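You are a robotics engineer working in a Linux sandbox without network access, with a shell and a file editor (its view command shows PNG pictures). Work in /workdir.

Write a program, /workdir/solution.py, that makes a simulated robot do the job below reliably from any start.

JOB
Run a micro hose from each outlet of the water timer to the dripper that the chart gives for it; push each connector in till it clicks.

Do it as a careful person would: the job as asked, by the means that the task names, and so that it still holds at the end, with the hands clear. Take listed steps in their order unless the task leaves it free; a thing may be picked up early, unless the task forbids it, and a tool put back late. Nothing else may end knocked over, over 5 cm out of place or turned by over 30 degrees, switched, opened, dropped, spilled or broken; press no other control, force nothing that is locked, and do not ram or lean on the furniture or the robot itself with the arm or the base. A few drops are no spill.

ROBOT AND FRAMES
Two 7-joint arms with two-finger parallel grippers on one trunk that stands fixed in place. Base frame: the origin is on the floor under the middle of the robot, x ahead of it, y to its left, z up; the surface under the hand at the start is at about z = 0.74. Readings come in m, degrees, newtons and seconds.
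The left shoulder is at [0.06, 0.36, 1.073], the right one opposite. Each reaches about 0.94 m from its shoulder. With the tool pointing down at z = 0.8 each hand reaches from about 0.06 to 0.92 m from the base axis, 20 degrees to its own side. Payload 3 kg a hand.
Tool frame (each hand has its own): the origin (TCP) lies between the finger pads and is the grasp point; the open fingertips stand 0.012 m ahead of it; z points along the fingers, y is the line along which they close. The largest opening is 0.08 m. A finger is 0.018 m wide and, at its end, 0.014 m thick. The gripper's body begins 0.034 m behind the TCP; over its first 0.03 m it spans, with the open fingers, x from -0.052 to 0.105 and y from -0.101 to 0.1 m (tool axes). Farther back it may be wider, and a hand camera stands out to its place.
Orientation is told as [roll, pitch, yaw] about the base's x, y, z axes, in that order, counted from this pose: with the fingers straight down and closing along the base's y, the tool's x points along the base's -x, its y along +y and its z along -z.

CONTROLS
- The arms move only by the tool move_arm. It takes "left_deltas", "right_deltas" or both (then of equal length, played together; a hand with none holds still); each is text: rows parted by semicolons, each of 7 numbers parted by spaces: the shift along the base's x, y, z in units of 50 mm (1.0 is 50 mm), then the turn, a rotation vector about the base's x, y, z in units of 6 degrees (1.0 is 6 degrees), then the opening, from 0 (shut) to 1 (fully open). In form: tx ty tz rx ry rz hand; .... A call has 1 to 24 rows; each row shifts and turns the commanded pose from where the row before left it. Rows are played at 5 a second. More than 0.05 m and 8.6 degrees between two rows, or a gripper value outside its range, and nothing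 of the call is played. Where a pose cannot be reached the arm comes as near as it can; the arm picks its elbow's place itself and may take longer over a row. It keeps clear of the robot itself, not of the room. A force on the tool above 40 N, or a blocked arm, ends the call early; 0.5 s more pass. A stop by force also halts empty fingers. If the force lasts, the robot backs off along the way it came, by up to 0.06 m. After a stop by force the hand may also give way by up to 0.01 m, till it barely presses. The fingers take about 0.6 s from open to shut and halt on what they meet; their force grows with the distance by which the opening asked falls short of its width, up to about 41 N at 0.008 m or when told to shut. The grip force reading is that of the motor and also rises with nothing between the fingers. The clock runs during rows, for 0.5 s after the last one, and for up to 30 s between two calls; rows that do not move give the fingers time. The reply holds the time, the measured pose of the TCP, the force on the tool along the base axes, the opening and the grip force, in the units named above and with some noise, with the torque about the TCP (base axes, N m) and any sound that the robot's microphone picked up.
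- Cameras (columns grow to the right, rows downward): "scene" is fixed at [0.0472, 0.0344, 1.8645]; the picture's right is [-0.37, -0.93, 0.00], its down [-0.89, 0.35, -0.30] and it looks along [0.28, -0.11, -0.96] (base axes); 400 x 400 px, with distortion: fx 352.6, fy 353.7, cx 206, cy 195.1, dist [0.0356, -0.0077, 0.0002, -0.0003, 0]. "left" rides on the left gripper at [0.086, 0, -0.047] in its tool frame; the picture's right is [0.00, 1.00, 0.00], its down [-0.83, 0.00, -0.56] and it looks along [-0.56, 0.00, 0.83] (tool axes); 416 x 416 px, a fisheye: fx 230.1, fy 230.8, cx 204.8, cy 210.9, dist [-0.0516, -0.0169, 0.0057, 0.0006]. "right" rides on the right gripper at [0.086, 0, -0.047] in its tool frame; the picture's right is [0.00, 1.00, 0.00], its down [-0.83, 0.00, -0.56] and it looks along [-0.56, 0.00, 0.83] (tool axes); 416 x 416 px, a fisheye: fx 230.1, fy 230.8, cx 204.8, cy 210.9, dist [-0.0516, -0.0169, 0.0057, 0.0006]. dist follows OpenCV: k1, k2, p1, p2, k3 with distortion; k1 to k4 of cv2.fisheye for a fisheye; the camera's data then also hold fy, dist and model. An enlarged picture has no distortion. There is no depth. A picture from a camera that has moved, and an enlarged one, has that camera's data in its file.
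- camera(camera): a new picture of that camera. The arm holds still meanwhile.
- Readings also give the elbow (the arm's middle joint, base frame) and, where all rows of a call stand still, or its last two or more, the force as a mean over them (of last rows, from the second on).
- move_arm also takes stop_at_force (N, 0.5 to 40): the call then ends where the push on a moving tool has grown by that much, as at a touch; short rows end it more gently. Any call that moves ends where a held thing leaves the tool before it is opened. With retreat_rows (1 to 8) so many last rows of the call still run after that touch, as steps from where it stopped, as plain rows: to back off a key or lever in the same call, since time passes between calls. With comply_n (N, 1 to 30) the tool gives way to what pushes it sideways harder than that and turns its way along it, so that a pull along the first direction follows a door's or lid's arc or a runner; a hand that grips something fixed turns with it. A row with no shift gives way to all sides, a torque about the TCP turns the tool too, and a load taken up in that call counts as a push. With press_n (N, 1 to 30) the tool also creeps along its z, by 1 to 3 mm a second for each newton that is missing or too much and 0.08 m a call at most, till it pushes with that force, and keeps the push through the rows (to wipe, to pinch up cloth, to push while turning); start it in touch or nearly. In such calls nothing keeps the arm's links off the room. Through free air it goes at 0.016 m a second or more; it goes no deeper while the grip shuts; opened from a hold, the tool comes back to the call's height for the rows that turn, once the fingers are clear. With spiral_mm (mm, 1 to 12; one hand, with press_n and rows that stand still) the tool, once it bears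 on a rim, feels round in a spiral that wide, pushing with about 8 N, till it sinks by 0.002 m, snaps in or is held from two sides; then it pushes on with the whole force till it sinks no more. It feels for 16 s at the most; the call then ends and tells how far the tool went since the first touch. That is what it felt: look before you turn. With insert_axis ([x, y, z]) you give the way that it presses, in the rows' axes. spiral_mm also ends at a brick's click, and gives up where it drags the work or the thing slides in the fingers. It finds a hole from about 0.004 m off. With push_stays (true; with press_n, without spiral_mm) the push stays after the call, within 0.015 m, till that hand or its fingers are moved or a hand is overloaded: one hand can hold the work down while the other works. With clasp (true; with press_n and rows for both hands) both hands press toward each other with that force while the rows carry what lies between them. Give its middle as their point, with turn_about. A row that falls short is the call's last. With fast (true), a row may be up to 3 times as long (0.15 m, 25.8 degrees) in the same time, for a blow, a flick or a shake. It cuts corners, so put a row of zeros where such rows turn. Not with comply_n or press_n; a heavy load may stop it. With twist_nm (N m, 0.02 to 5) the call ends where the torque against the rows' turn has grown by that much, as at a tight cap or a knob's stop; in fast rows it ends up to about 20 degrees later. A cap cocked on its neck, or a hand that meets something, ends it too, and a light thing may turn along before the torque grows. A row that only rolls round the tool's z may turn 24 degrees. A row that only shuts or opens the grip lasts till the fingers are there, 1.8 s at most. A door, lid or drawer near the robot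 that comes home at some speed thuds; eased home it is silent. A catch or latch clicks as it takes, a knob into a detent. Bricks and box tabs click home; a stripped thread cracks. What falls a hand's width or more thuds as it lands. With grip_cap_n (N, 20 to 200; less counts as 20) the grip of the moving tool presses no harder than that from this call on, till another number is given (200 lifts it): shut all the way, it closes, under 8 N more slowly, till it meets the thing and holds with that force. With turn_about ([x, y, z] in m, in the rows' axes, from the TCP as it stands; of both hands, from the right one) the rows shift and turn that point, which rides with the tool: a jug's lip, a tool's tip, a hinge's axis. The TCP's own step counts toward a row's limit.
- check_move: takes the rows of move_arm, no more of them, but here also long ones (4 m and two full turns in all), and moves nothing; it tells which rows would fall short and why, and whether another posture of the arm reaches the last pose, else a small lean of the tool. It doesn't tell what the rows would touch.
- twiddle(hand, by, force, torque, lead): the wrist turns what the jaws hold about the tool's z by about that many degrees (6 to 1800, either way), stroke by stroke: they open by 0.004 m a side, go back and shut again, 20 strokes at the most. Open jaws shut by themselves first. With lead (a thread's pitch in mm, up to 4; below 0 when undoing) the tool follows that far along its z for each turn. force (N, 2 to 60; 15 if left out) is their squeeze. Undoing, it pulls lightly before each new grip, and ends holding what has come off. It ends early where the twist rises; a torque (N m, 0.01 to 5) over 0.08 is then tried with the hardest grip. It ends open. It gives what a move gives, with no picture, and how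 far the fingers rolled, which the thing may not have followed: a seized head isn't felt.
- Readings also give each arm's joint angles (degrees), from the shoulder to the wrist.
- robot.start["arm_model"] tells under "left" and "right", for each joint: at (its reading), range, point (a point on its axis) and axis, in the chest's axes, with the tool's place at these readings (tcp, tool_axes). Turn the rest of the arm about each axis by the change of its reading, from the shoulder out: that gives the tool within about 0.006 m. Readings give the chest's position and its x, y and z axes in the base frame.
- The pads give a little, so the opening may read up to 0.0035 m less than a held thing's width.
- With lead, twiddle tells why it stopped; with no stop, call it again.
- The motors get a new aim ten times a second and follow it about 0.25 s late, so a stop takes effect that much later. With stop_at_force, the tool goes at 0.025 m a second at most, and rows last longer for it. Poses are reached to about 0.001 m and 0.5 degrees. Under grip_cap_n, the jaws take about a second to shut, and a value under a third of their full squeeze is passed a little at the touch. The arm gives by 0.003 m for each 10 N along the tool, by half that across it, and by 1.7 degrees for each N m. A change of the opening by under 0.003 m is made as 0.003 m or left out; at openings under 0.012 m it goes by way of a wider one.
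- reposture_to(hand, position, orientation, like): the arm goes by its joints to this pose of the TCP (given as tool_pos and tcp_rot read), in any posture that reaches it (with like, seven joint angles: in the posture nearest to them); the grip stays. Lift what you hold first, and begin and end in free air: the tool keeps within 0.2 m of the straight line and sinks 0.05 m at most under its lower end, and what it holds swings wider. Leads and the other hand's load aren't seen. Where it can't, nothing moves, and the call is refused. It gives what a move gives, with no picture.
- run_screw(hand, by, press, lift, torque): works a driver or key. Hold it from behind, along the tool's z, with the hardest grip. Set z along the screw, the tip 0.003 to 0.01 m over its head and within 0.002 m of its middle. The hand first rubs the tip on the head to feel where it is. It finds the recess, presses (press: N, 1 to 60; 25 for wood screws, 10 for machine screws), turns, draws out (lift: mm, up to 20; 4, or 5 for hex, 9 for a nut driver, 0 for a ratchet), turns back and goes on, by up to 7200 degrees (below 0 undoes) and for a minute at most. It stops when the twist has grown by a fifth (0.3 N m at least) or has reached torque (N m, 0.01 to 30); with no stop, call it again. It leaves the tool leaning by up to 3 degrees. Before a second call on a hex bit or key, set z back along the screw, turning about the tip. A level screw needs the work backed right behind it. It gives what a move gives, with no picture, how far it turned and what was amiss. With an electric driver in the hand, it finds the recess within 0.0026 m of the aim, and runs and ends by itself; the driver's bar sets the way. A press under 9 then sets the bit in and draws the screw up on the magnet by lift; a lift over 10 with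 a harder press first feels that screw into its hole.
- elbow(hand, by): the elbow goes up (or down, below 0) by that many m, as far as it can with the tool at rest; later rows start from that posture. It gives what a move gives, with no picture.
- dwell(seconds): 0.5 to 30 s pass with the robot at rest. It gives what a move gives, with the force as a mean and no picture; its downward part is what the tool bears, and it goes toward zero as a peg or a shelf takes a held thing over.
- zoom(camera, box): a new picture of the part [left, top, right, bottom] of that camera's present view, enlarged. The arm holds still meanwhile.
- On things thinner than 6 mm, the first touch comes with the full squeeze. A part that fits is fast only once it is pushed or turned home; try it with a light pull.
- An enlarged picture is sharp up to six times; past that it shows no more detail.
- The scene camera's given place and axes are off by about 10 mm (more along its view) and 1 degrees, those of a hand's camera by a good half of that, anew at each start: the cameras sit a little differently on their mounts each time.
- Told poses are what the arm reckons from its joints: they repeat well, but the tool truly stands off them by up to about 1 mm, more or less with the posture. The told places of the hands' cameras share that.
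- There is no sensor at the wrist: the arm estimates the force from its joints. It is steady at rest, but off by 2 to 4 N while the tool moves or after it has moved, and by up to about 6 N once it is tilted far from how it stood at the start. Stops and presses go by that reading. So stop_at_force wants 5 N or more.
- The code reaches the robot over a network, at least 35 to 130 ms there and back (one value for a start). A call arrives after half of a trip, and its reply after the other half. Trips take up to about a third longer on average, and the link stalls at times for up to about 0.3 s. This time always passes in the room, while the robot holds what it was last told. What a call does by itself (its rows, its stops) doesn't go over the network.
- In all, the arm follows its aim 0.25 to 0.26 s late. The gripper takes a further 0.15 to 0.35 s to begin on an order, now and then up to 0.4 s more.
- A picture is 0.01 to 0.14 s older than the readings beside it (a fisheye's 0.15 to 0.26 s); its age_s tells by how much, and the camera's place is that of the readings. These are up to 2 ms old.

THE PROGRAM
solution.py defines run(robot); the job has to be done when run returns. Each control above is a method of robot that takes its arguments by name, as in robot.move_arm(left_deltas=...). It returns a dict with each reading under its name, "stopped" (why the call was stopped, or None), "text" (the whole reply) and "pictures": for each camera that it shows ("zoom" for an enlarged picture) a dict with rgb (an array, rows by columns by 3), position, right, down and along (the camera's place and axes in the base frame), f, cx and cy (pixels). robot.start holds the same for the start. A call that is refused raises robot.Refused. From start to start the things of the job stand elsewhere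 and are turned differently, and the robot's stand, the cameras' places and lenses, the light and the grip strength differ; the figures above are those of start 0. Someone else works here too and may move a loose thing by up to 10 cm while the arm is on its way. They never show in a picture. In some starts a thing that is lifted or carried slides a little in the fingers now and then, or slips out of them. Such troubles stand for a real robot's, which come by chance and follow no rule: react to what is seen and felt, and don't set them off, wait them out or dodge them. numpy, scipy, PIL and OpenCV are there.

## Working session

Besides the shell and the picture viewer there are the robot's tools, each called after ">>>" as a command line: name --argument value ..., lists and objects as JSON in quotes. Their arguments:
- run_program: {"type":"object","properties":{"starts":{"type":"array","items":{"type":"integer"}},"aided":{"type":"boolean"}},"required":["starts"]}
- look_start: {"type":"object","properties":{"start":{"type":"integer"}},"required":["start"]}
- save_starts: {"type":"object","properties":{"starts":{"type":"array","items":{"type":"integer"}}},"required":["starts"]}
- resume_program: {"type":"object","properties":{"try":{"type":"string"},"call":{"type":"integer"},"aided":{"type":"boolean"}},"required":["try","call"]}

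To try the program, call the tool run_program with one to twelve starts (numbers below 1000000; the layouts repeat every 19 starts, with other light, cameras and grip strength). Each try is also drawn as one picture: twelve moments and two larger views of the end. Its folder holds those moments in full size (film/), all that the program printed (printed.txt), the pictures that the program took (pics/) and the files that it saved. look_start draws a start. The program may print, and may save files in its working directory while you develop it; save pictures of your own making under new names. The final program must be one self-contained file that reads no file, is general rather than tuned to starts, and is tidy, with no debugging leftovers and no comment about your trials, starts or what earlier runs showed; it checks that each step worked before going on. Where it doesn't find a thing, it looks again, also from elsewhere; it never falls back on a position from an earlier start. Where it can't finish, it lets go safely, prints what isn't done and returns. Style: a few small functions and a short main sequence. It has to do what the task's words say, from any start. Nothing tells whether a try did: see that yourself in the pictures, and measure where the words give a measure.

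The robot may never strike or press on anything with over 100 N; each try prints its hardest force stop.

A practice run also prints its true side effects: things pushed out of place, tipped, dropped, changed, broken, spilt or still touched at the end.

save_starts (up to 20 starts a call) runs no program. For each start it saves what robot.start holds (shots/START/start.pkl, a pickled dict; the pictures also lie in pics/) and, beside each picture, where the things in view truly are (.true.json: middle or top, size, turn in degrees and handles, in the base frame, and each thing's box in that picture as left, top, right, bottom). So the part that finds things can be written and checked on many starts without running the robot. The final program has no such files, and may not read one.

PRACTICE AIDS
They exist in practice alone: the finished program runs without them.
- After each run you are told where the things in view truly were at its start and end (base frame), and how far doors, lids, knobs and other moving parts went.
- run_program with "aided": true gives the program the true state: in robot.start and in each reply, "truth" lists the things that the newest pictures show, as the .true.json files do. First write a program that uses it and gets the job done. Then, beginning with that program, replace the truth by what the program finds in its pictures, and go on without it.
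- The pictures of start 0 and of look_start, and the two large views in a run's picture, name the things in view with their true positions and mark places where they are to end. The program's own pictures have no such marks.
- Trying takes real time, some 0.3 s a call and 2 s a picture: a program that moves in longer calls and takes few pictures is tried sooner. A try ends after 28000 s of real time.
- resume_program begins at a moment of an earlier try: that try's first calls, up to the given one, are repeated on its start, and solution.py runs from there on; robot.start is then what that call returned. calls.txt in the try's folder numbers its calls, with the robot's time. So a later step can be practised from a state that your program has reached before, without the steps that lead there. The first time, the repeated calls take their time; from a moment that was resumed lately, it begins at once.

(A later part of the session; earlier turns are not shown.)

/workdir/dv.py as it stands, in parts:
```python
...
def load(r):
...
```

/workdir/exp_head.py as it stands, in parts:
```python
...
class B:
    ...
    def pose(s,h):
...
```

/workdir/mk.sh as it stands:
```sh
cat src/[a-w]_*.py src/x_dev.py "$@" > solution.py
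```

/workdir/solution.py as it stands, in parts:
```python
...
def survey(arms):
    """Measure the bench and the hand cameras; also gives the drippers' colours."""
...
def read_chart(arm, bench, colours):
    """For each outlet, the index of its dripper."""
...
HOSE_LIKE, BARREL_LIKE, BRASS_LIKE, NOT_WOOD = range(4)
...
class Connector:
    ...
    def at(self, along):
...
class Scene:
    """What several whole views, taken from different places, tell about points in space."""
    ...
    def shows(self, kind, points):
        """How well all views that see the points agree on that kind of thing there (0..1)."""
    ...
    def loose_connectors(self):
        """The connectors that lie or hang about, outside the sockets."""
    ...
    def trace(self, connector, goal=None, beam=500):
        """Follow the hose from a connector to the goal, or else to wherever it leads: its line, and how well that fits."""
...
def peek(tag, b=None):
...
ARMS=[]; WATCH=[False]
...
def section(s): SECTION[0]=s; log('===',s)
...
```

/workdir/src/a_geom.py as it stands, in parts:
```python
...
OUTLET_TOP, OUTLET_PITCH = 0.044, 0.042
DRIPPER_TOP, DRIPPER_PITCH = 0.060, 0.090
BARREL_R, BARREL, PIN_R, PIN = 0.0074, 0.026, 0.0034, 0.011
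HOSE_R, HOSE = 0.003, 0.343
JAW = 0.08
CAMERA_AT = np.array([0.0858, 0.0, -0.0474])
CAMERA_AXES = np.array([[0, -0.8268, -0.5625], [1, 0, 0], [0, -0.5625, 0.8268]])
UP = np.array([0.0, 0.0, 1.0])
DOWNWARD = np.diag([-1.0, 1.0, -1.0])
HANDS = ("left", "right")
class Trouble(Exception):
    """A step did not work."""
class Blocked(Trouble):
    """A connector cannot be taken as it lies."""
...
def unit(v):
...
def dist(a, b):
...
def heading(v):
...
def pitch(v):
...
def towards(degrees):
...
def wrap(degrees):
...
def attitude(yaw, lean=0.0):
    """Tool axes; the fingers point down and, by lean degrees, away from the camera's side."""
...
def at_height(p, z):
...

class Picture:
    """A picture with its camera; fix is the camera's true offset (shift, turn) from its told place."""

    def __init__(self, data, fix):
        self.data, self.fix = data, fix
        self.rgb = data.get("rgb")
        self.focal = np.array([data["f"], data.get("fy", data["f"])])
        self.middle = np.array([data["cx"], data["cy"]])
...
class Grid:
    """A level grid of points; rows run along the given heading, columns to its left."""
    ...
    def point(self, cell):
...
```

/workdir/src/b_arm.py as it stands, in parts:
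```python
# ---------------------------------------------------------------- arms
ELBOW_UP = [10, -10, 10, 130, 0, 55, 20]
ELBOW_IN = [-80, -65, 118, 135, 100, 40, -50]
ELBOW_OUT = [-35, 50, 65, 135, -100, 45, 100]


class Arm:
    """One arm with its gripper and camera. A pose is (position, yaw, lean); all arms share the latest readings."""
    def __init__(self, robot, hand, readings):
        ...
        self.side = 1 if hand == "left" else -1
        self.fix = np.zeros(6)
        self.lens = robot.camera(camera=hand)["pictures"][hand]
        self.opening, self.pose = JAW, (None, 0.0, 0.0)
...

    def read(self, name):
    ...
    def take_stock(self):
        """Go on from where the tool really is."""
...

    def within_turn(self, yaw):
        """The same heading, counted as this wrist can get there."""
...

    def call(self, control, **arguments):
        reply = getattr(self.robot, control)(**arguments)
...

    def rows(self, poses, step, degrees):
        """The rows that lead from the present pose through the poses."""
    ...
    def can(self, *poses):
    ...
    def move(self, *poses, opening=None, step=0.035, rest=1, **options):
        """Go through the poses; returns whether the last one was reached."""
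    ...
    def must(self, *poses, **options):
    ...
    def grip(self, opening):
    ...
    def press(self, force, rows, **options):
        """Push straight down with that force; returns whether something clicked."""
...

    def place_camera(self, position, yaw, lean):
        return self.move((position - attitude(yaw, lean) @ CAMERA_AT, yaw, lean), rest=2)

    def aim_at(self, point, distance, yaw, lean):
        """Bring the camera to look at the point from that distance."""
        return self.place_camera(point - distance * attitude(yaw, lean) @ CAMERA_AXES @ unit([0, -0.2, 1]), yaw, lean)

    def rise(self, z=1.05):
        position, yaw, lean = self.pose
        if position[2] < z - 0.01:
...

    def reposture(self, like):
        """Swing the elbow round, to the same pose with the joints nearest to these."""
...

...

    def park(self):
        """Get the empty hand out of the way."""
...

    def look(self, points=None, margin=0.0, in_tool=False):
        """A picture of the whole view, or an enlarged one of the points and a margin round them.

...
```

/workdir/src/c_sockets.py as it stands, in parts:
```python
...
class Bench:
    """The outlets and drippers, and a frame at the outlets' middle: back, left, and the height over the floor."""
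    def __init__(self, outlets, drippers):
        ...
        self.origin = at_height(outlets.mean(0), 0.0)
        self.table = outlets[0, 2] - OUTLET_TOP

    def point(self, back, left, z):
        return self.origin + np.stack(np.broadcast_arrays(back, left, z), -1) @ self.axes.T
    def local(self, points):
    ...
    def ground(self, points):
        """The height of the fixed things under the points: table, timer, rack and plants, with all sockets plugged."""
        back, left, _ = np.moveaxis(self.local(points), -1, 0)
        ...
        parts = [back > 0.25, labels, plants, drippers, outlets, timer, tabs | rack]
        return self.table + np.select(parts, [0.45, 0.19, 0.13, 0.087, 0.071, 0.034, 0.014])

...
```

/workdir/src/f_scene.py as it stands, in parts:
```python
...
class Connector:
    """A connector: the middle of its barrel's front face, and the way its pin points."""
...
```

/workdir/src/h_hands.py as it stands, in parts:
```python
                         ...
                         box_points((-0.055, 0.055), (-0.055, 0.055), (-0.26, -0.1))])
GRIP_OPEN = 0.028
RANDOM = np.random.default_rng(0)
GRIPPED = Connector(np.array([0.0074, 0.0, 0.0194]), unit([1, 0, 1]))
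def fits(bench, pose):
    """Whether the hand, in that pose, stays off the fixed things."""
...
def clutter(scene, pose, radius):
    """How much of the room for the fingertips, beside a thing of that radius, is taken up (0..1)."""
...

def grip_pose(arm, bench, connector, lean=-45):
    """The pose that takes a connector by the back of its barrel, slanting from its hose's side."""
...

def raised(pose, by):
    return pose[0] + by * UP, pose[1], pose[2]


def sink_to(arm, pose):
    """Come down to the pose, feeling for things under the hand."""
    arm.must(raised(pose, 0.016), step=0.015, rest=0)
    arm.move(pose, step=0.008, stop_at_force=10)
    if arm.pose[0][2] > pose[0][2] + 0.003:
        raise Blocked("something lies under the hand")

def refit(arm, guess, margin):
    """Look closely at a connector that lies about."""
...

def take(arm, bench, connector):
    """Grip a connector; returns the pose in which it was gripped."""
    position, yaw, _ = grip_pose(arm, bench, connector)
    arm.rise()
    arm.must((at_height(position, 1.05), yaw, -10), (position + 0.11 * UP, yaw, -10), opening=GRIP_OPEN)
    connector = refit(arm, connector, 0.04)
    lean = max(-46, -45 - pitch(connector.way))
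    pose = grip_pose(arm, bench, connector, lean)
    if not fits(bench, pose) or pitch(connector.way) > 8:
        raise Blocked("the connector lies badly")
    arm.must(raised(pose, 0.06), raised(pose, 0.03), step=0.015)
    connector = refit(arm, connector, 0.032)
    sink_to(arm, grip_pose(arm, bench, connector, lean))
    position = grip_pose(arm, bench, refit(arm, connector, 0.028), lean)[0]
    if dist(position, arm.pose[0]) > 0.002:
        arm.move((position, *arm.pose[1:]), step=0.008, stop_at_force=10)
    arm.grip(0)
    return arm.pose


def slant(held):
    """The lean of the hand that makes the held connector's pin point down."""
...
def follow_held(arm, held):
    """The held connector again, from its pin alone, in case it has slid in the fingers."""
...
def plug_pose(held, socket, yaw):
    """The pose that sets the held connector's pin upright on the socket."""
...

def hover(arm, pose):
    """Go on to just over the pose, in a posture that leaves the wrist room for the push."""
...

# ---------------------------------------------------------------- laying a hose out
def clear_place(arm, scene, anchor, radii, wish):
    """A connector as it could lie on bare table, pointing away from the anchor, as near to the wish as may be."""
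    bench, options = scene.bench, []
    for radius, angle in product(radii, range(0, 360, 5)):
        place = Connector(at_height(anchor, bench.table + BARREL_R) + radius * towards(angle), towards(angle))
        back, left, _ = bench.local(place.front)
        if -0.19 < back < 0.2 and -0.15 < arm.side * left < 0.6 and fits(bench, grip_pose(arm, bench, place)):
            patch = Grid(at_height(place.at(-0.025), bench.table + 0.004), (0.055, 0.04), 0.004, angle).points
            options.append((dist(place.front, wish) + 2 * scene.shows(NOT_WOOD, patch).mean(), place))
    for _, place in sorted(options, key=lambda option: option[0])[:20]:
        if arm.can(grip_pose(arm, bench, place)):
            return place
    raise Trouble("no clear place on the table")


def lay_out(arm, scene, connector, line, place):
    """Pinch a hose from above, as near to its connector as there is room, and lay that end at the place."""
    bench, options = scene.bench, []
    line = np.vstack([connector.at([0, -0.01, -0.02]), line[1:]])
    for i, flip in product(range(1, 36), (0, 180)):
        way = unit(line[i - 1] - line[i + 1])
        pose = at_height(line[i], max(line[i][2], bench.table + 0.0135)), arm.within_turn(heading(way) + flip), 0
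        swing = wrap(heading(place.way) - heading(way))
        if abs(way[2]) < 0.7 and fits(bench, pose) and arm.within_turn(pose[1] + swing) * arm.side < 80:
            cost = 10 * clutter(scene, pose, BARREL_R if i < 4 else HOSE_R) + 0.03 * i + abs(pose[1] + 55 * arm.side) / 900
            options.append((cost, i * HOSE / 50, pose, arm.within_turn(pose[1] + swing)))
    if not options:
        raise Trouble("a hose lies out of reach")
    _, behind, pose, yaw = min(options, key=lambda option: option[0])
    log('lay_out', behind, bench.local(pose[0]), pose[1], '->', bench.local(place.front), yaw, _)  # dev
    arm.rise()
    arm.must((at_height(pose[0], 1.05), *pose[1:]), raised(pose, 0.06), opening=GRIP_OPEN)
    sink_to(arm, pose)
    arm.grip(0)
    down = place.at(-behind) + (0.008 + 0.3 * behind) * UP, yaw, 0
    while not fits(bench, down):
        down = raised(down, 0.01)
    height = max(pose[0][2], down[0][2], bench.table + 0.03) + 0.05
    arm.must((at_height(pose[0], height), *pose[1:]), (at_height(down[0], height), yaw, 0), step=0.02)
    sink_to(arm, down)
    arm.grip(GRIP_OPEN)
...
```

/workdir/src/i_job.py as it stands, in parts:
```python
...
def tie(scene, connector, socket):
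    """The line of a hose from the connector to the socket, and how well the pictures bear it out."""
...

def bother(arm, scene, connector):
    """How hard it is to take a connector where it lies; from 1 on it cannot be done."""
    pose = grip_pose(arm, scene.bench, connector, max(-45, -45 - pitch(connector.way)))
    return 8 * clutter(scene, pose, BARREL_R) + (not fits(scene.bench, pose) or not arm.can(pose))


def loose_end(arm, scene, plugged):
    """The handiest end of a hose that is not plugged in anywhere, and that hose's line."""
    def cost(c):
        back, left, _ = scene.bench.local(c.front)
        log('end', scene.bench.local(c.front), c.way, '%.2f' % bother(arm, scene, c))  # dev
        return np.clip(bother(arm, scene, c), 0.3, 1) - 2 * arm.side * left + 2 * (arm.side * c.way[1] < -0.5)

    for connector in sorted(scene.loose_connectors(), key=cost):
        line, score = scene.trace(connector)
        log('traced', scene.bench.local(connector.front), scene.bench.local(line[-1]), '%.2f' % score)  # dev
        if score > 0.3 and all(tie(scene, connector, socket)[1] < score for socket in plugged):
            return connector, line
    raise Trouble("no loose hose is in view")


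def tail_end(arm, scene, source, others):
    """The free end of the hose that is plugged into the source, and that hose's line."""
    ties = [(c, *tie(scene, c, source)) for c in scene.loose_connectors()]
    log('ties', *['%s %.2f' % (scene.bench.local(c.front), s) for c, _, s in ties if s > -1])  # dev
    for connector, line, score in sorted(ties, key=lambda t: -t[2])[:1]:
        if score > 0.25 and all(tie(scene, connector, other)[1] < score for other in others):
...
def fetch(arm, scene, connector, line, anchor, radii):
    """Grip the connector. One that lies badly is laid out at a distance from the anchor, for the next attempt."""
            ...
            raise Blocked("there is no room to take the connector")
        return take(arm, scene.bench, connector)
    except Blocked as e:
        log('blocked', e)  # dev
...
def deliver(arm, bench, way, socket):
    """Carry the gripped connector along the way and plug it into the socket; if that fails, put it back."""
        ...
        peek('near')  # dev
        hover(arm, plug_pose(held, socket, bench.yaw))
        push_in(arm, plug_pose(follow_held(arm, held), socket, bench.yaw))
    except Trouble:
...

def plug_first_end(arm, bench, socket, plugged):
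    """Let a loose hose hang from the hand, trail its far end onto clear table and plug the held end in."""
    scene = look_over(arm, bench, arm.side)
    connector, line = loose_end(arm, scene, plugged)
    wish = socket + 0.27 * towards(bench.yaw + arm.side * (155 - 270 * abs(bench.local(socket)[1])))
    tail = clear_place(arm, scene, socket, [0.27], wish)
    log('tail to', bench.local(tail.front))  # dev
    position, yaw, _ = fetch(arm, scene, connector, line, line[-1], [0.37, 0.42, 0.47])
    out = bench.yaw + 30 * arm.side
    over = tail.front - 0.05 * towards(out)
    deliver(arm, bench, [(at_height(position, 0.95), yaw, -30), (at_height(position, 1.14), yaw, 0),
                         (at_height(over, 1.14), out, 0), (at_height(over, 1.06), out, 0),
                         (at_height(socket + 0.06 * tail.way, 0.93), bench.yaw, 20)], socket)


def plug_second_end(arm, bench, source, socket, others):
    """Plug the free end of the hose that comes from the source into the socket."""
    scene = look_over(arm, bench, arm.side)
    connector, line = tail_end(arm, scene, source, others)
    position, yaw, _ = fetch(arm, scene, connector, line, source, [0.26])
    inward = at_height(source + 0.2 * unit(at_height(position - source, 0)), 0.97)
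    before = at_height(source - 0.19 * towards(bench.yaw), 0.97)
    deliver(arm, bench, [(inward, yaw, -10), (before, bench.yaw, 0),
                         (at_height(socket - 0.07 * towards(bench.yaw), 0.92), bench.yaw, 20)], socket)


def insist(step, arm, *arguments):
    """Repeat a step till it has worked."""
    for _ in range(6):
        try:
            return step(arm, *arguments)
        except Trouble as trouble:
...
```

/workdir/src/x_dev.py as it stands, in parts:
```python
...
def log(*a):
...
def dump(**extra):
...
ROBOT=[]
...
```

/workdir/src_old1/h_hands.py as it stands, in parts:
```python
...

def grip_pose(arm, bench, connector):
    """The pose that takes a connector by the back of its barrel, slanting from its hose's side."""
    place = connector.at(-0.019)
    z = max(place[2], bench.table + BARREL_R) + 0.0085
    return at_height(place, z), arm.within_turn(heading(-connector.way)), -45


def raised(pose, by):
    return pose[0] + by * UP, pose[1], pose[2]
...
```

```bash
cd /workdir && python3 - <<'E'
import re
s=open('src/b_arm.py').read()
s=s.replace('''ELBOW_UP = [10, -10, 10, 130, 0, 55, 20]
ELBOW_IN = [-80, -65, 118, 135, 100, 40, -50]
ELBOW_OUT = [-35, 50, 65, 135, -100, 45, 100]
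''','''SHOULDER, WRIST = np.array([0.06, 0.36, 1.073]), 0.207
ELBOW_UP = [10, -10, 10, 130, 0, 55, 0]
ELBOW_IN = [-80, -65, 118, 135, 100, 40, -80]
ELBOW_OUT = [-35, 50, 65, 135, -100, 45, 40]
''')
a=s.index('    def reposture(self, like):'); b=s.index('    def park(self):')
s=s[:a]+'''    def reposture(self, pose, like):
        """Go to the pose by the joints, with these as near as may be to the given angles; returns whether it went."""
        angles = Rotation.from_matrix(attitude(*pose[1:]) @ DOWNWARD).as_euler("xyz", degrees=True)
        try:
            self.call("reposture_to", hand=self.hand, position=pose[0].tolist(), orientation=angles.tolist(), like=like)
        except self.robot.Refused as e:
            log('refused', str(e)[:200])  # dev
            return False
        self.pose = pose
        self.take_stock()
        return True

    def relax(self):
        pass

'''+s[b:]
open('src/b_arm.py','w').write(s)
E
cat > e8.py <<'E'
def run(robot):
  ROBOT.append(robot)
  try:
    readings=dict(robot.start); arms=[Arm(robot,h,readings) for h in HANDS]; L,R=arms
    for a in arms: a.park()
    chart=[2,0,4,1,5,3]; shown=0
    tails={0:(0.08,0.5),1:(0.0,0.385),2:(-0.1,0.16),3:(-0.07,-0.22),4:(0,-0.385),5:(0.08,-0.5)}
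    for k in range(6):
      arm=arms[k>2]
      for cx,cy in ((0.418,-0.05),(0.418,-0.2),(0.468,-0.2),(0.468,-0.1)):
        b=Bench(np.array([[cx,cy+0.042*(2.5-i),0.784] for i in range(6)]),np.array([[cx+0.072,cy+0.09*(2.5-i),0.8] for i in range(6)]))
        src,sock=b.drippers[k],b.outlets[chart.index(k)]
        f=b.point(*tails[k],0.747); c=Connector(f,unit(at_height(f-src,0)))
        g=grip_pose(arm,b,c); yaw=g[1]; over=(g[0]+0.11*UP,yaw,-10)
        plug=plug_pose(GRIPPED,sock,0)
        path=[raised(g,0.06),g,raised(g,0.06),(at_height(src+0.18*c.way,0.99),yaw,-10),(at_height(src-0.15*towards(0),1.0),0,0),(at_height(sock-0.05*towards(0),0.92),0,20),raised(plug,0.03),(plug[0]-0.02*UP,0,48)]
        out=''
        for like in (ELBOW_UP,ELBOW_IN,ELBOW_OUT):
            if not arm.reposture(over,like): out+=' | refused'; continue
            t=robot.check_move(**{arm.hand+'_deltas':';'.join(arm.rows(path,1.0,200))})['text']
            bad='would fall short' in t
            if bad and shown<2: log(t); shown+=1
            import re
            out+=' | %s %s'%(' '.join('%d'%v for v in arm.read('joint angles')),re.findall(r'row \d+[^(]*\([^(]*',t)[:1] if bad else 'ok')
            if not bad:
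                ok=arm.move(*path,step=0.025); out+=' real %s %s'%(ok,' '.join('%d'%v for v in arm.read('joint angles')))
                arm.move((at_height(sock-0.05*towards(0),0.92),0,20),(at_height(sock-0.05*towards(0),1.05),0,0))
                if ok: break
        log('CASE',k,cx,cy,out)
      arm.rise(); arm.reposture((np.array([0.42,arm.side*0.5,1.08]),0,0),ELBOW_UP)
  finally: dump()
E
sh mk.sh e8.py
```

```text
(no output)
```

>>> run_program --starts '[11]'

```text
start 11: the program ran to its end; ended at 426 s after 143 calls; force stops 1, the hardest at 40 N; side effects: none; picture: runs/021_start11/film.png
truly, at the start (base frame, m): micro hose middle [0.493, 0.163, 0.746]; hose connector middle [0.459, 0.342, 0.747], turned -67.0 degrees; hose connector middle [0.5, -0.022, 0.747], turned -174.0 degrees; micro hose middle [0.506, -0.344, 0.744]; hose connector middle [0.48, -0.161, 0.747], turned -176.0 degrees; hose connector middle [0.538, -0.527, 0.747], turned -170.0 degrees; micro hose middle [0.494, 0.202, 0.746]; hose connector middle [0.519, 0.387, 0.747], turned 178.0 degrees; hose connector middle [0.454, 0.02, 0.747], turned -138.0 degrees; micro hose middle [0.569, -0.244, 0.746]; hose connector middle [0.497, -0.074, 0.747], turned -164.0 degrees; hose connector middle [0.683, -0.384, 0.748], turned -39.0 degrees; micro hose middle [0.579, 0.235, 0.744]; hose connector middle [0.601, 0.42, 0.747], turned 173.0 degrees; hose connector middle [0.558, 0.049, 0.747], turned 173.0 degrees; micro hose middle [0.603, -0.294, 0.744]
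truly, at the end (base frame, m): micro hose middle [0.493, 0.163, 0.746]; hose connector middle [0.459, 0.342, 0.748], turned -69.0 degrees; hose connector middle [0.5, -0.022, 0.747], turned -176.0 degrees; micro hose middle [0.506, -0.344, 0.744]; hose connector middle [0.479, -0.161, 0.748], turned 3.0 degrees; hose connector middle [0.538, -0.527, 0.747], turned -172.0 degrees; micro hose middle [0.494, 0.202, 0.746]; hose connector middle [0.519, 0.387, 0.748], turned 177.0 degrees; hose connector middle [0.454, 0.02, 0.747], turned -108.0 degrees; micro hose middle [0.569, -0.244, 0.746]; hose connector middle [0.497, -0.074, 0.747], turned -164.0 degrees; hose connector middle [0.683, -0.384, 0.748], turned -39.0 degrees; micro hose middle [0.579, 0.235, 0.744]; hose connector middle [0.601, 0.421, 0.747], turned 172.0 degrees; hose connector middle [0.558, 0.049, 0.747], turned 173.0 degrees; micro hose middle [0.603, -0.294, 0.744]
```

```bash
cd /workdir; grep -v "^    " runs/021_start11/log.txt | cut -c1-700; grep "^    " runs/021_start11/log.txt | grep -v "\] $" | cut -c1-330 | head
```

```text
CASE 0 0.418 -0.05  | -32 5 23 148 -26 27 -76 ok real True -61 -56 131 146 33 -16 54
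CASE 0 0.418 -0.2  | -42 10 52 145 -33 34 -53 ok real True -52 -74 122 120 48 10 50
CASE 0 0.468 -0.2  | -37 18 47 135 -38 39 -51 ok real True -64 -69 124 118 30 5 59
CASE 0 0.468 -0.1  | -42 14 40 138 -35 34 -64 ok real True -68 -60 132 133 42 -11 42
CASE 1 0.418 -0.05  | 31 -4 -23 159 -21 30 -47 ok real True 119 58 -61 134 -33 -3 114
CASE 1 0.418 -0.2  | 2 3 27 149 -14 35 -32 ok real True 97 51 -37 104 -48 24 118
CASE 1 0.468 -0.2  | -13 11 39 140 -23 39 -29 ok real True 87 52 -31 98 -54 25 119
CASE 1 0.468 -0.1  | -25 5 39 147 -21 34 -42 ok real True -64 -68 125 120 32 2 57
CASE 2 0.418 -0.05  | 29 0 13 153 2 37 7 ok real True -46 -76 124 136 126 8 -21
CASE 2 0.418 -0.2  | 36 15 19 132 -2 42 23 ok real True 121 61 -57 132 2 -1 84
CASE 2 0.468 -0.2  | 37 18 13 125 -2 45 18 ok real True 108 57 -58 124 -43 0 118
CASE 2 0.468 -0.1  | 29 9 14 140 -1 40 10 ok real True 112 61 -57 142 -1 -17 82
CASE 3 0.418 -0.05  | 40 -10 -22 164 -16 34 -17 ok real True -43 -79 124 147 148 18 -42
right hand would fall short: row 6, 7, 8 (row 6: the arm would meet the robot's body; short by 0.035 m and 7.0 degrees; no clear posture reaches the last pose from here; it does with the tool turned by [-10.0, 0.0, -11.0] degrees about the base axes)
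right hand would fall short: row 6, 7, 8 (row 6: joint 4 at its end (1 is at the shoulder); short by 0.016 m and 3.0 degrees; no clear posture reaches the last pose from here; it does with the tool turned by [-10.0, 0.0, -11.0] degrees about the base axes)
refused it found no way there; nothing moved
CASE 3 0.418 -0.2  | 18 -14 -28 168 -29 32 -33 ["row 6, 7, 8 (row 6: the arm would meet the robot's body; short by 0.035 m and 7.0 degrees; no clear posture reaches the last pose from here; it does with the tool turned by [-10.0, 0.0, -11.0] degrees about the base axes)"] | -71 -49 84 165 59 50 -95 ['row 6, 7, 8 (row 6: joint 4 at its end '] | refused
CASE 3 0.468 -0.2  | 18 -5 -25 160 -21 32 -39 ok real True -57 -89 124 157 163 43 -60
CASE 3 0.468 -0.1  | 21 -4 -11 159 -13 33 -28 ok real True -53 -82 121 148 154 28 -53
CASE 4 0.418 -0.05  | 21 -4 -30 159 -26 28 -58 ok real True -59 -58 125 150 11 -18 75
CASE 4 0.418 -0.2  | -42 1 13 153 -25 24 -80 ok real True -43 -79 124 150 151 21 -44
CASE 4 0.468 -0.2  | -44 8 18 144 -26 28 -77 ok real True -52 -82 121 145 149 25 -47
CASE 4 0.468 -0.1  | -50 4 36 149 -26 29 -64 ok real True -82 -50 139 149 29 -31 45
CASE 5 0.418 -0.05  | -67 12 44 143 -38 29 -81 ok real False -40 30 28 136 -94 56 -23 | -111 -63 98 139 73 55 -156 ok real True -32 -93 124 147 130 27 -10
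CASE 5 0.418 -0.2  | -82 24 45 130 -46 34 -92 ok real True -44 -83 127 159 162 33 -53
CASE 5 0.468 -0.2  | -79 32 47 120 -51 41 -88 ok real True -62 -75 120 152 163 33 -74
CASE 5 0.468 -0.1  | -55 19 30 131 -36 32 -86 ok real True -52 -81 121 143 147 23 -47
    move r 345.9 [0.4985, -0.5312, 0.769] [-0.6, 45.3, 91.3] F [2.3, 0.6, 5.9] w 0.0799 q [-40, 31, 28, 136, -94, 56, -23] ['stopped in row 10 (right hand): the force on the tool passed its limit at 40 N (the readings are from after the stop); the commanded pose is now the measured one']
```

```bash
cd /workdir && cp -r src src_old2 && python3 - <<'E'
def sub(f,a,b,n=1):
    s=open(f).read(); assert s.count(a)>=1,(f,a); open(f,'w').write(s.replace(a,b) if n==0 else s.replace(a,b,n))
def between(f,a,b,new):
    s=open(f).read(); i=s.index(a); j=s.index(b,i) if b else len(s); open(f,'w').write(s[:i]+new+s[j:])
B='src/b_arm.py'
sub(B,'''        self.fix = np.zeros(6)
''','''        self.shoulder, self.fix = SHOULDER * [1, self.side, 1], np.zeros(6)
''')
between(B,'    def within_turn','    def call(','''    def twist(self, position, yaw):
        """About how far the last joint is from the middle of its range."""
        return wrap(yaw - heading(position - self.shoulder) + 45 * self.side)

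    def posed(self, position, yaw, lean):
        """That pose, with its heading counted as the wrist can turn there."""
        return position, heading(position - self.shoulder) - 45 * self.side + self.twist(position, yaw), lean

    def reaches(self, pose):
        """Whether the arm is at ease in that pose, and upright over it."""
        position, yaw, lean = pose
        spans = dist([position[:2], (position - WRIST * attitude(yaw, lean)[:, 2])[:2]], self.shoulder[:2])
        return 0.275 < spans.min() and spans.max() < 0.79 and abs(self.twist(position, yaw)) < 140

''')
between(B,'    def place_camera','    def rise','''    def aim_at(self, point, distance, yaw, lean):
        """Bring the camera to look at the point from that distance."""
        sight_line = attitude(yaw, lean) @ CAMERA_AXES @ unit([0, -0.2, 1])
        self.move(camera_pose(point - distance * sight_line, yaw, lean), rest=2)

''')
between(B,'    def relax(self):','    def look(','''    def travel(self, pose, *onward, **options):
        """Go to a pose high in the air, in a posture from which the onward poses can be reached."""
        if self.can(pose, *onward) and self.move(pose, **options):
            return
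        for like in (ELBOW_UP, ELBOW_IN, ELBOW_OUT):
            log('travel', like)  # dev
            if self.reposture(pose, like) and self.can(pose, *onward) and self.move(pose, **options):
                return
        raise Blocked(f"a place is out of the {self.hand} arm's reach")

    def park(self):
        """Get the empty hand out of the way, with the elbow up."""
        home = np.array([0.38, self.side * 0.5, 1.08]), 0, 0
        self.rise()
        with suppress(Blocked):
            self.travel(home, opening=JAW)
            self.reposture(home, ELBOW_UP)

''')
sub('src/a_geom.py','''class Picture:''','''def raised(pose, by):
    return pose[0] + by * UP, pose[1], pose[2]


def camera_pose(position, yaw, lean):
    """The hand's pose that puts its camera at the position."""
    return position - attitude(yaw, lean) @ CAMERA_AT, yaw, lean


class Picture:''')
C='src/c_sockets.py'
sub(C,'''        self.table = outlets[0, 2] - OUTLET_TOP
''','''        self.table = outlets[0, 2] - OUTLET_TOP
        self.outlets_in_use = False
''')
sub(C,'table, timer, rack and plants, with all sockets plugged.','table, timer, rack, plants and plugged sockets.')
sub(C,'''        return self.table + np.select(parts, [0.45, 0.19, 0.13, 0.087, 0.071, 0.034, 0.014])''',
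'''        heights = [0.45, 0.19, 0.13, DRIPPER_TOP + BARREL, OUTLET_TOP + BARREL * self.outlets_in_use, 0.034, 0.014]
        return self.table + np.select(parts, heights)''')
H='src/h_hands.py'
between(H,'def grip_pose','def sink_to','''def grip_pose(arm, bench, connector):
    """The pose that takes a connector by the back of its barrel, slanting from its hose's side."""
    yaw, lean = heading(-connector.way), max(-45.5, -45 - pitch(connector.way))
    position = connector.front - attitude(yaw, lean) @ GRIPPED.front
    return arm.posed(at_height(position, max(position[2], bench.table + 0.016)), yaw, lean)


''')
between(H,'def take(','def slant','''def take(arm, bench, connector):
    """Grip a connector, looking at it again on the way down."""
    position, yaw, lean = pose = grip_pose(arm, bench, connector)
    overhead = position + 0.11 * UP, yaw, -10
    arm.rise()
    arm.travel((at_height(position, 1.05), yaw, -10), overhead, raised(pose, 0.06), pose, opening=GRIP_OPEN)
    arm.must(overhead)
    connector = refit(arm, connector, 0.04)
    _, _, lean = pose = grip_pose(arm, bench, connector)
    if not fits(bench, pose) or pitch(connector.way) > 8:
        raise Blocked("the connector lies badly")
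    arm.must(raised(pose, 0.06), raised(pose, 0.03), step=0.015)
    connector = refit(arm, connector, 0.032)
    sink_to(arm, grip_pose(arm, bench, connector, lean))
    position = grip_pose(arm, bench, refit(arm, connector, 0.028), lean)[0]
    if dist(position, arm.pose[0]) > 0.002:
        arm.move((position, *arm.pose[1:]), step=0.008, stop_at_force=10)
    arm.grip(0)


''')
sub(H,'def grip_pose(arm, bench, connector):','def grip_pose(arm, bench, connector, lean=None):')
sub(H,'''    yaw, lean = heading(-connector.way), max(-45.5, -45 - pitch(connector.way))
''','''    yaw, lean = heading(-connector.way), lean or max(-45.5, -45 - pitch(connector.way))
''')
between(H,'def hover(','# ---------------------------------------------------------------- laying','''def hover(arm, bench, held, socket):
    """Go on to just over the socket, with a heading and posture that leave the wrist room for the push."""
    for like in (ELBOW_IN, ELBOW_OUT, None):
        for swing in (0, 12, 24):
            position, yaw, lean = pose = plug_pose(held, socket, bench.yaw + swing * arm.side)
            if arm.can(raised(pose, 0.03), (position - 0.02 * UP, yaw, lean + 2)):
                return arm.must(raised(pose, 0.03), step=0.02)
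            log('hover fails', swing, like)  # dev
        if like:
            arm.reposture(arm.pose, like)
    raise Trouble("the socket is out of reach")


def push_in(arm, pose):
    """Feel for the hole under the pin, press the connector home till it clicks, and ease off."""
    arm.must(raised(pose, 0.003), step=0.01)
    clicked = arm.press(10, 3, spiral_mm=4)
    log('sunk', (pose[0] - arm.pose[0]) * 1000, '%.1f' % (arm.pose[2] - pose[2]), clicked)  # dev
    for _ in range(3):
        if not clicked and 0.002 < pose[0][2] - arm.pose[0][2] < PIN + 0.003:
            clicked = arm.press(30, 6)
            log('pushed', (pose[0] - arm.pose[0]) * 1000, '%.1f' % (arm.pose[2] - pose[2]), clicked, arm.read('force'))  # dev
    arm.move(raised(arm.pose, GIVE * max(arm.read("force")[2], 0)), step=0.005)
    log('eased', arm.read('force'))  # dev
    if not clicked:
        arm.look(pose[0] + attitude(*pose[1:]) @ GRIPPED.at(PIN), 0.02)  # dev
        arm.move(raised(arm.pose, 0.03), step=0.005)
        raise Trouble("the connector did not click")


def let_go(arm):
    """Open the fingers a little, draw them back along themselves and stand the hand upright."""
    arm.grip(0.024)
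    position, yaw, lean = arm.pose
    arm.move((position - 0.05 * attitude(yaw, lean)[:, 2], yaw, lean), step=0.012, rest=0)
    back = position - 0.08 * towards(yaw)
    arm.move((at_height(back, 0.93), yaw, 15), (at_height(back, 1.05), yaw, 0), step=0.025, rest=0)


def look_over(arm, bench):
    """The scene in the middle and on the arm's side of the bench."""
    pictures = []
    arm.rise()
    for back, left, z, lean in [(-0.01, 0.32, 1.12, -20), (-0.01, 0.03, 1.12, -20), (-0.2, 0.03, 1.1, 0), (-0.2, 0.32, 1.1, 0)]:
        place = bench.point(back, arm.side * left, z) + RANDOM.uniform(-0.015, 0.015, 3)
        arm.travel(camera_pose(place, bench.yaw, lean), opening=JAW, rest=2)
        pictures.append(arm.look())
    log('scene', [p.index for p in pictures])  # dev
    return Scene(pictures, bench)


''')
sub(H,'GRIP_OPEN = 0.028\n','GRIP_OPEN, GIVE = 0.028, 0.00033\n')
between(H,'def clear_place',None,'''def clear_place(arm, scene, anchor, radii, wish):
    """A connector as it could lie on bare table, pointing away from the anchor, as near to the wish as may be."""
    bench, options = scene.bench, []
    for radius, angle in product(radii, range(0, 360, 2)):
        place = Connector(at_height(anchor, bench.table + BARREL_R) + radius * towards(angle), towards(angle))
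        back, left, _ = bench.local(place.front)
        position, yaw, lean = pose = grip_pose(arm, bench, place)
        if -0.2 < back < 0.2 and -0.15 < arm.side * left < 0.6 and arm.reaches(pose):
            if fits(bench, pose) and fits(bench, (position + 0.012 * towards(bench.yaw), yaw, lean)):
                patch = Grid(at_height(place.at(-0.025), bench.table + 0.004), (0.05, 0.035), 0.004, angle).points
                options.append((dist(place.front, wish) + 2 * scene.shows(NOT_WOOD, patch).mean(), place))
    if not options:
        raise Trouble("no clear place on the table")
    return min(options, key=lambda option: option[0])[1]


def pinch_poses(arm, scene, connector, line, place):
    """Where to pinch a hose from above, as near to its connector as there is room, and where to set it down."""
    bench, options = scene.bench, []
    line = np.vstack([connector.at([0, -0.01, -0.02]), line[1:]])
    for i, flip in product(range(1, 36), (0, 180)):
        way, behind = unit(line[i - 1] - line[i + 1]), dist(line[1:i + 1], line[:i]).sum()
        radius, lowest = (BARREL_R, 0.016) if i < 4 else (HOSE_R, 0.0135)
        up = arm.posed(at_height(line[i], max(line[i][2], bench.table + lowest)), heading(way) + flip, 0)
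        down = arm.posed(place.at(-behind) + (0.008 + 0.3 * behind) * UP, heading(place.way) + flip, 0)
        if abs(way[2]) < 0.7 and all(fits(bench, pose) and arm.reaches(pose) for pose in (up, down)):
            awkward = abs(up[1] - down[1]) + abs(arm.twist(*up[:2]))
            options.append((10 * clutter(scene, up, radius) + 4 * behind + awkward / 900, up, down))
    if not options:
        raise Trouble("a hose lies out of reach")
    return min(options, key=lambda option: option[0])[1:]


def lay_out(arm, scene, connector, line, place):
    """Pinch a hose and lay its end at the place."""
    up, down = pinch_poses(arm, scene, connector, line, place)
    log('lay_out', scene.bench.local(connector.front), scene.bench.local(up[0]), up[1], '->', scene.bench.local(down[0]), down[1])  # dev
    height = max(up[0][2], down[0][2]) + 0.06
    way = [(at_height(position, height), yaw, 0) for position, yaw, _ in (up, down)]
    arm.rise()
    arm.travel((at_height(up[0], 1.05), *up[1:]), up, *way, down, opening=GRIP_OPEN)
    arm.must(way[0])
    sink_to(arm, up)
    arm.grip(0)
    arm.must(*way, step=0.02)
    sink_to(arm, down)
    arm.grip(GRIP_OPEN)
    arm.rise()
''')
J='src/i_job.py'
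between(J,'def bother','def tail_end','''def bother(arm, scene, connector):
    """How hard it is to take a connector where it lies; from 1 on it cannot be done."""
    pose = grip_pose(arm, scene.bench, connector)
    return 8 * clutter(scene, pose, BARREL_R) + (not fits(scene.bench, pose)) + 4 * (not arm.reaches(pose))


def loose_end(arm, scene, plugged):
    """The handiest end of a hose that is not plugged in anywhere, and that hose's line.

    Hoses that lie close before the other arm's shoulder come first, since that arm cannot take them.
    """
    def cost(c):
        crosswise = arm.side * scene.bench.local(c.front)[1] < 0.15
        backward = arm.side * c.way[1] < -0.5
        log('end', scene.bench.local(c.front), c.way, '%.2f' % bother(arm, scene, c))  # dev
        return max(bother(arm, scene, c), 0.3) + 0.6 * crosswise * np.sign(c.front[0] - 0.335) + 3 * backward + c.front[0]

    for connector in sorted(scene.loose_connectors(), key=cost):
        line, score = scene.trace(connector)
        log('traced', scene.bench.local(connector.front), scene.bench.local(line[-1]), '%.2f' % score)  # dev
        if score > 0.3 and all(tie(scene, connector, socket)[1] < score for socket in plugged):
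            return connector, line
    raise Trouble("no loose hose is in view")


''')
sub(J,"        return take(arm, scene.bench, connector)\n","        take(arm, scene.bench, connector)\n")
sub(J,'''        hover(arm, plug_pose(held, socket, bench.yaw))
        push_in(arm, plug_pose(follow_held(arm, held), socket, bench.yaw))''','''        hover(arm, bench, held, socket)
        push_in(arm, plug_pose(follow_held(arm, held), socket, arm.pose[1]))''')
between(J,'def plug_first_end','def insist','''def plug_first_end(arm, bench, socket, plugged):
    """Let a loose hose hang from the hand, trail its far end onto clear table and plug the held end in."""
    scene = look_over(arm, bench)
    connector, line = loose_end(arm, scene, plugged)
    wish = socket + 0.27 * towards(bench.yaw + arm.side * (155 - 270 * abs(bench.local(socket)[1])))
    tail = clear_place(arm, scene, socket, [0.27], wish)
    log('tail to', bench.local(tail.front))  # dev
    fetch(arm, scene, connector, line, line[-1], [0.37, 0.41, 0.45, 0.5])
    position, yaw, _ = arm.pose
    back, left, _ = bench.local(position)
    out = bench.yaw + 30 * arm.side
    over = tail.front - 0.05 * towards(out)
    deliver(arm, bench, [(at_height(position, 0.95), yaw, -30), (bench.point(max(back, -0.14), left, 1.15), yaw, 0),
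                         (at_height(over, 1.15), out, 0), (at_height(over, 1.06), out, 0),
                         (at_height(socket + 0.06 * tail.way, 0.93), bench.yaw, 20)], socket)


def plug_second_end(arm, bench, source, socket, others):
    """Plug the free end of the hose that comes from the source into the socket."""
    scene = look_over(arm, bench)
    connector, line = tail_end(arm, scene, source, others)
    fetch(arm, scene, connector, line, source, [0.26])
    position, yaw, _ = arm.pose
    inward = at_height(source + 0.18 * unit(at_height(position - source, 0)), 0.99)
    before = at_height(source - 0.15 * towards(bench.yaw), 1.0)
    deliver(arm, bench, [(inward, yaw, -10), (before, bench.yaw, 0),
                         (at_height(socket - 0.06 * towards(bench.yaw), 0.92), bench.yaw, 20)], socket)
    bench.outlets_in_use = True


''')
E
cat > e7.py <<'E'
def run(robot):
  X={}; ROBOT.append(robot)
  try:
    readings=dict(robot.start); arms=[Arm(robot,h,readings) for h in HANDS]; L,R=arms; ARMS[:]=arms
    b,col=survey(arms); X.update(S=np.vstack([b.outlets,b.drippers]),fix={'left':L.fix,'right':R.fix})
    chart=read_chart(L,b,col); log('chart',chart); L.park()
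    plugged=[]
    for k in (0,5,1,4,2,3):
        arm=arms[k>2]; section('D%d'%k); insist(plug_first_end,arm,b,b.drippers[k],plugged); plugged.append(b.drippers[k]); arm.park()
    order=[2,3,1,4,0,5]
    for i,k in enumerate(order):
        arm=arms[k>2]; section('O%d'%k); insist(plug_second_end,arm,b,b.drippers[k],b.outlets[list(chart).index(k)],b.drippers[order[i+1:]]); arm.park()
    peek('end'); look_over(L,b); L.park(); look_over(R,b); R.park()
  except Trouble as e: print('gave up',e)
  finally: dump(**X)
E
sh mk.sh e7.py; python3 -c "import solution"; python3 -m pyflakes solution.py 2>&1 | head; grep -n "place_camera\|within_turn\|relax" solution.py
cat > t21.py <<'E'
exec(open('dv.py').read())
def log(*a): print('   ',*a)
class A(Arm):
    def __init__(s,h): s.hand=h; s.side=1 if h=='left' else -1; s.shoulder=SHOULDER*[1,s.side,1]
P,X=load('runs/020_start0'); b=Bench(X['S'][:6],X['S'][6:]); arm=A('left')
import re
idx=[eval(l[6:]) for l in open('runs/020_start0/log.txt') if l.startswith('scene')]
for ix in idx[:3]:
    t=time.time(); sc=Scene([P[i] for i in ix],b); c,line=loose_end(arm,sc,[]); print('chosen',c,time.time()-t)
    pl=clear_place(arm,sc,line[-1],[0.37,0.41,0.45,0.5],c.front); print(pl,time.time()-t); print(pinch_poses(arm,sc,c,line,pl))
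    for k in range(3):
        s=b.drippers[k]; wish=s+0.27*towards(b.yaw+(155-270*abs(b.local(s)[1]))); print(b.local(clear_place(arm,sc,s,[0.27],wish).front))
E
python3 t21.py
```

```text
python3.13: No module named pyflakes
1117:    if tag=='over': o.place_camera(bench.point(-0.15,-arm.side*0.3,1.0),arm.side*75,45)
    end [-0.1041  0.4049  0.7491] [-0.0344  0.9994 -0.0064] 4.04
    end [-0.1104  0.3302  0.7478] [0.3784 0.9248 0.0403] 6.15
    end [-0.1689 -0.1011  0.7515] [0.1737 0.9805 0.092 ] 0.03
    end [-0.1069  0.0148  0.7494] [-0.0177 -0.9998  0.0113] 5.00
    end [-0.1586  0.4934  0.7471] [ 0.1404  0.9876 -0.0708] 4.00
    end [-0.092  -0.0364  0.75  ] [-0.034   0.9948  0.096 ] 1.03
    end [-0.1849 -0.0509  0.7464] [-0.0551 -0.9954 -0.0785] 4.01
    end [-0.2016  0.1031  0.7496] [-0.1153 -0.9933 -0.0035] 4.00
    end [-0.1475 -0.0741  0.7522] [-0.1897  0.97    0.1519] 2.33
    end [ 0.0663 -0.3817  0.7469] [ 0.8533 -0.497  -0.1575] 5.11
    traced [-0.1689 -0.1011  0.7515] [-0.1801 -0.4622  0.7508] 0.14
    traced [-0.092  -0.0364  0.75  ] [-0.0873 -0.3953  0.7484] 0.63
chosen Connector(front=array([ 0.3256, -0.0862,  0.75  ]), way=array([-0.034 ,  0.9948,  0.096 ])) 2.7692513465881348
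Connector(front=array([ 0.2361, -0.0049,  0.7471]), way=array([-0.2079,  0.9781,  0.    ])) 2.8539631366729736
((array([ 0.3259, -0.0962,  0.7557]), np.float64(-88.0419571468932), 0), (array([ 0.2382, -0.0147,  0.7581]), np.float64(-77.99999999999997), 0))
[0.0526 0.4941 0.7471]
[-0.0872  0.353   0.7471]
[-0.1975  0.0633  0.7471]
    end [-0.0919 -0.0365  0.7505] [-0.0239  0.9968  0.0762] 1.09
    end [-0.1117  0.329   0.747 ] [ 0.3365  0.9345 -0.1157] 4.16
    end [-0.2009  0.1042  0.7504] [-0.1268 -0.9916 -0.0254] 4.00
    end [-0.1858 -0.0513  0.743 ] [-0.0589 -0.9764 -0.2076] 4.02
    end [-0.1597  0.4935  0.7461] [ 0.1064  0.9898 -0.0943] 4.00
    end [-0.1685 -0.1032  0.7483] [ 0.1637  0.9709 -0.1748] 0.06
    end [-0.1471 -0.0744  0.7537] [-0.1844  0.9702  0.1569] 2.30
    end [0.0877 0.5036 0.7518] [-0.5164  0.8549 -0.0506] 1.08
    end [0.0551 0.0276 0.8015] [-0.7077 -0.5611  0.4292] 3.25
    end [ 0.0663 -0.3843  0.7445] [ 0.8738 -0.4668 -0.1363] 4.99
    traced [-0.1685 -0.1032  0.7483] [-0.1814 -0.4634  0.742 ] 0.22
    traced [-0.0919 -0.0365  0.7505] [-0.0882 -0.3969  0.7486] 0.67
chosen Connector(front=array([ 0.3257, -0.0863,  0.7505]), way=array([-0.0239,  0.9968,  0.0762])) 2.5261967182159424
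Connector(front=array([ 0.2353, -0.0065,  0.7471]), way=array([-0.2079,  0.9781,  0.    ])) 2.607452630996704
((array([ 0.3259, -0.0963,  0.7557]), np.float64(-88.62562398941733), 0), (array([ 0.2373, -0.0163,  0.7581]), np.float64(-78.00000000000006), 0))
[0.0432 0.4933 0.7471]
[-0.0872  0.353   0.7471]
[-0.1573  0.1876  0.7471]
    end [-0.1683 -0.1017  0.7504] [0.1637 0.9748 0.1514] 0.22
    end [-0.0927 -0.035   0.7526] [-0.0388  0.9921  0.1196] 1.06
    end [-0.2037  0.1044  0.7446] [-0.2279 -0.9478 -0.2231] 4.00
    end [-0.1604  0.4934  0.7447] [ 0.1098  0.9877 -0.1113] 4.01
    end [-0.147  -0.0744  0.7523] [-0.1835  0.98    0.0765] 2.35
    end [0.094  0.5063 0.7428] [-0.2959  0.9213 -0.2523] 0.09
    end [0.0202 0.3825 0.7396] [-0.5297  0.5335 -0.6594] 0.10
    end [ 0.067  -0.387   0.7422] [ 0.8745 -0.4672 -0.1304] 5.17
    end [0.081  0.0298 0.7781] [ 0.5552 -0.6143 -0.5607] 7.07
    traced [-0.1683 -0.1017  0.7504] [-0.172  -0.4604  0.7476] 0.15
    traced [0.0202 0.3825 0.7396] [0.0699 0.1332 0.8256] 0.41
chosen Connector(front=array([0.4385, 0.3325, 0.7396]), way=array([-0.5297,  0.5335, -0.6594])) 2.4259448051452637
Connector(front=array([0.4108, 0.4451, 0.7471]), way=array([-0.2079,  0.9781,  0.    ])) 2.533869981765747
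((array([0.456 , 0.3149, 0.7612]), np.float64(-45.17205602261032), 0), (array([0.4176, 0.4129, 0.7649]), np.float64(-77.99999999999999), 0))
[0.0432 0.4933 0.7471]
[-0.0872  0.353   0.7471]
[-0.1573  0.1876  0.7471]
```

```bash
cd /workdir && cat > ed.py <<'E'
def sub(f,a,b,n=1):
    s=open(f).read(); assert s.count(a)>=1,(f,a); open(f,'w').write(s.replace(a,b) if n==0 else s.replace(a,b,n))
def between(f,a,b,new):
    s=open(f).read(); i=s.index(a); j=s.index(b,i) if b else len(s); open(f,'w').write(s[:i]+new+s[j:])
A,B,C,D,E,F,G,H,J=['src/'+n+'.py' for n in 'a_geom b_arm c_sockets d_survey e_chart f_scene g_fit h_hands i_job'.split()]
E
python3 - <<'E'
from ed import *
between(H,'def look_over','# ---------------------------------------------------------------- laying','''def views(arm, bench, lefts):
    """Whole views from over the timer and from over the table's front, at each distance to the arm's side."""
    pictures = []
    arm.rise()
    for left, (back, z, lean) in product(lefts, [(-0.01, 1.12, -20), (-0.2, 1.1, -10)]):
        place = bench.point(back, arm.side * left, z) + RANDOM.uniform(-0.015, 0.015, 3)
        arm.travel(camera_pose(place, bench.yaw, lean), opening=JAW, rest=2)
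        pictures.append(arm.look())
    return pictures


def look_over(arm, bench):
    """The scene on the whole table; the other arm helps and then gets out of the way."""
    pictures = views(arm.other, bench, [0.32])
    arm.other.park()
    pictures += views(arm, bench, [0.32, 0.0])
    log('scene', [p.index for p in pictures])  # dev
    return Scene(pictures, bench)


''')
sub(H,'''                options.append((dist(place.front, wish) + 2 * scene.shows(NOT_WOOD, patch).mean(), place))''',
'''                risk = 2 * scene.shows(NOT_WOOD, patch).mean() + 3 * max(-0.16 - back, 0)
                options.append((dist(place.front, wish) + risk, place))''')
sub(B,'''        self.shoulder, self.fix = SHOULDER * [1, self.side, 1], np.zeros(6)
''','''        self.shoulder, self.fix, self.other = SHOULDER * [1, self.side, 1], np.zeros(6), None
''')
sub('e7.py','ARMS[:]=arms','ARMS[:]=arms; L.other,R.other=R,L')
sub('e7.py','look_over(L,b); L.park(); look_over(R,b); R.park()','look_over(L,b); L.park()')
sub(J,"            arm.grip(GRIP_OPEN)\n","            arm.grip(GRIP_OPEN)\n            arm.park()\n")
E
sh mk.sh e7.py; python3 -c "import solution"
```

```text
(no output)
```

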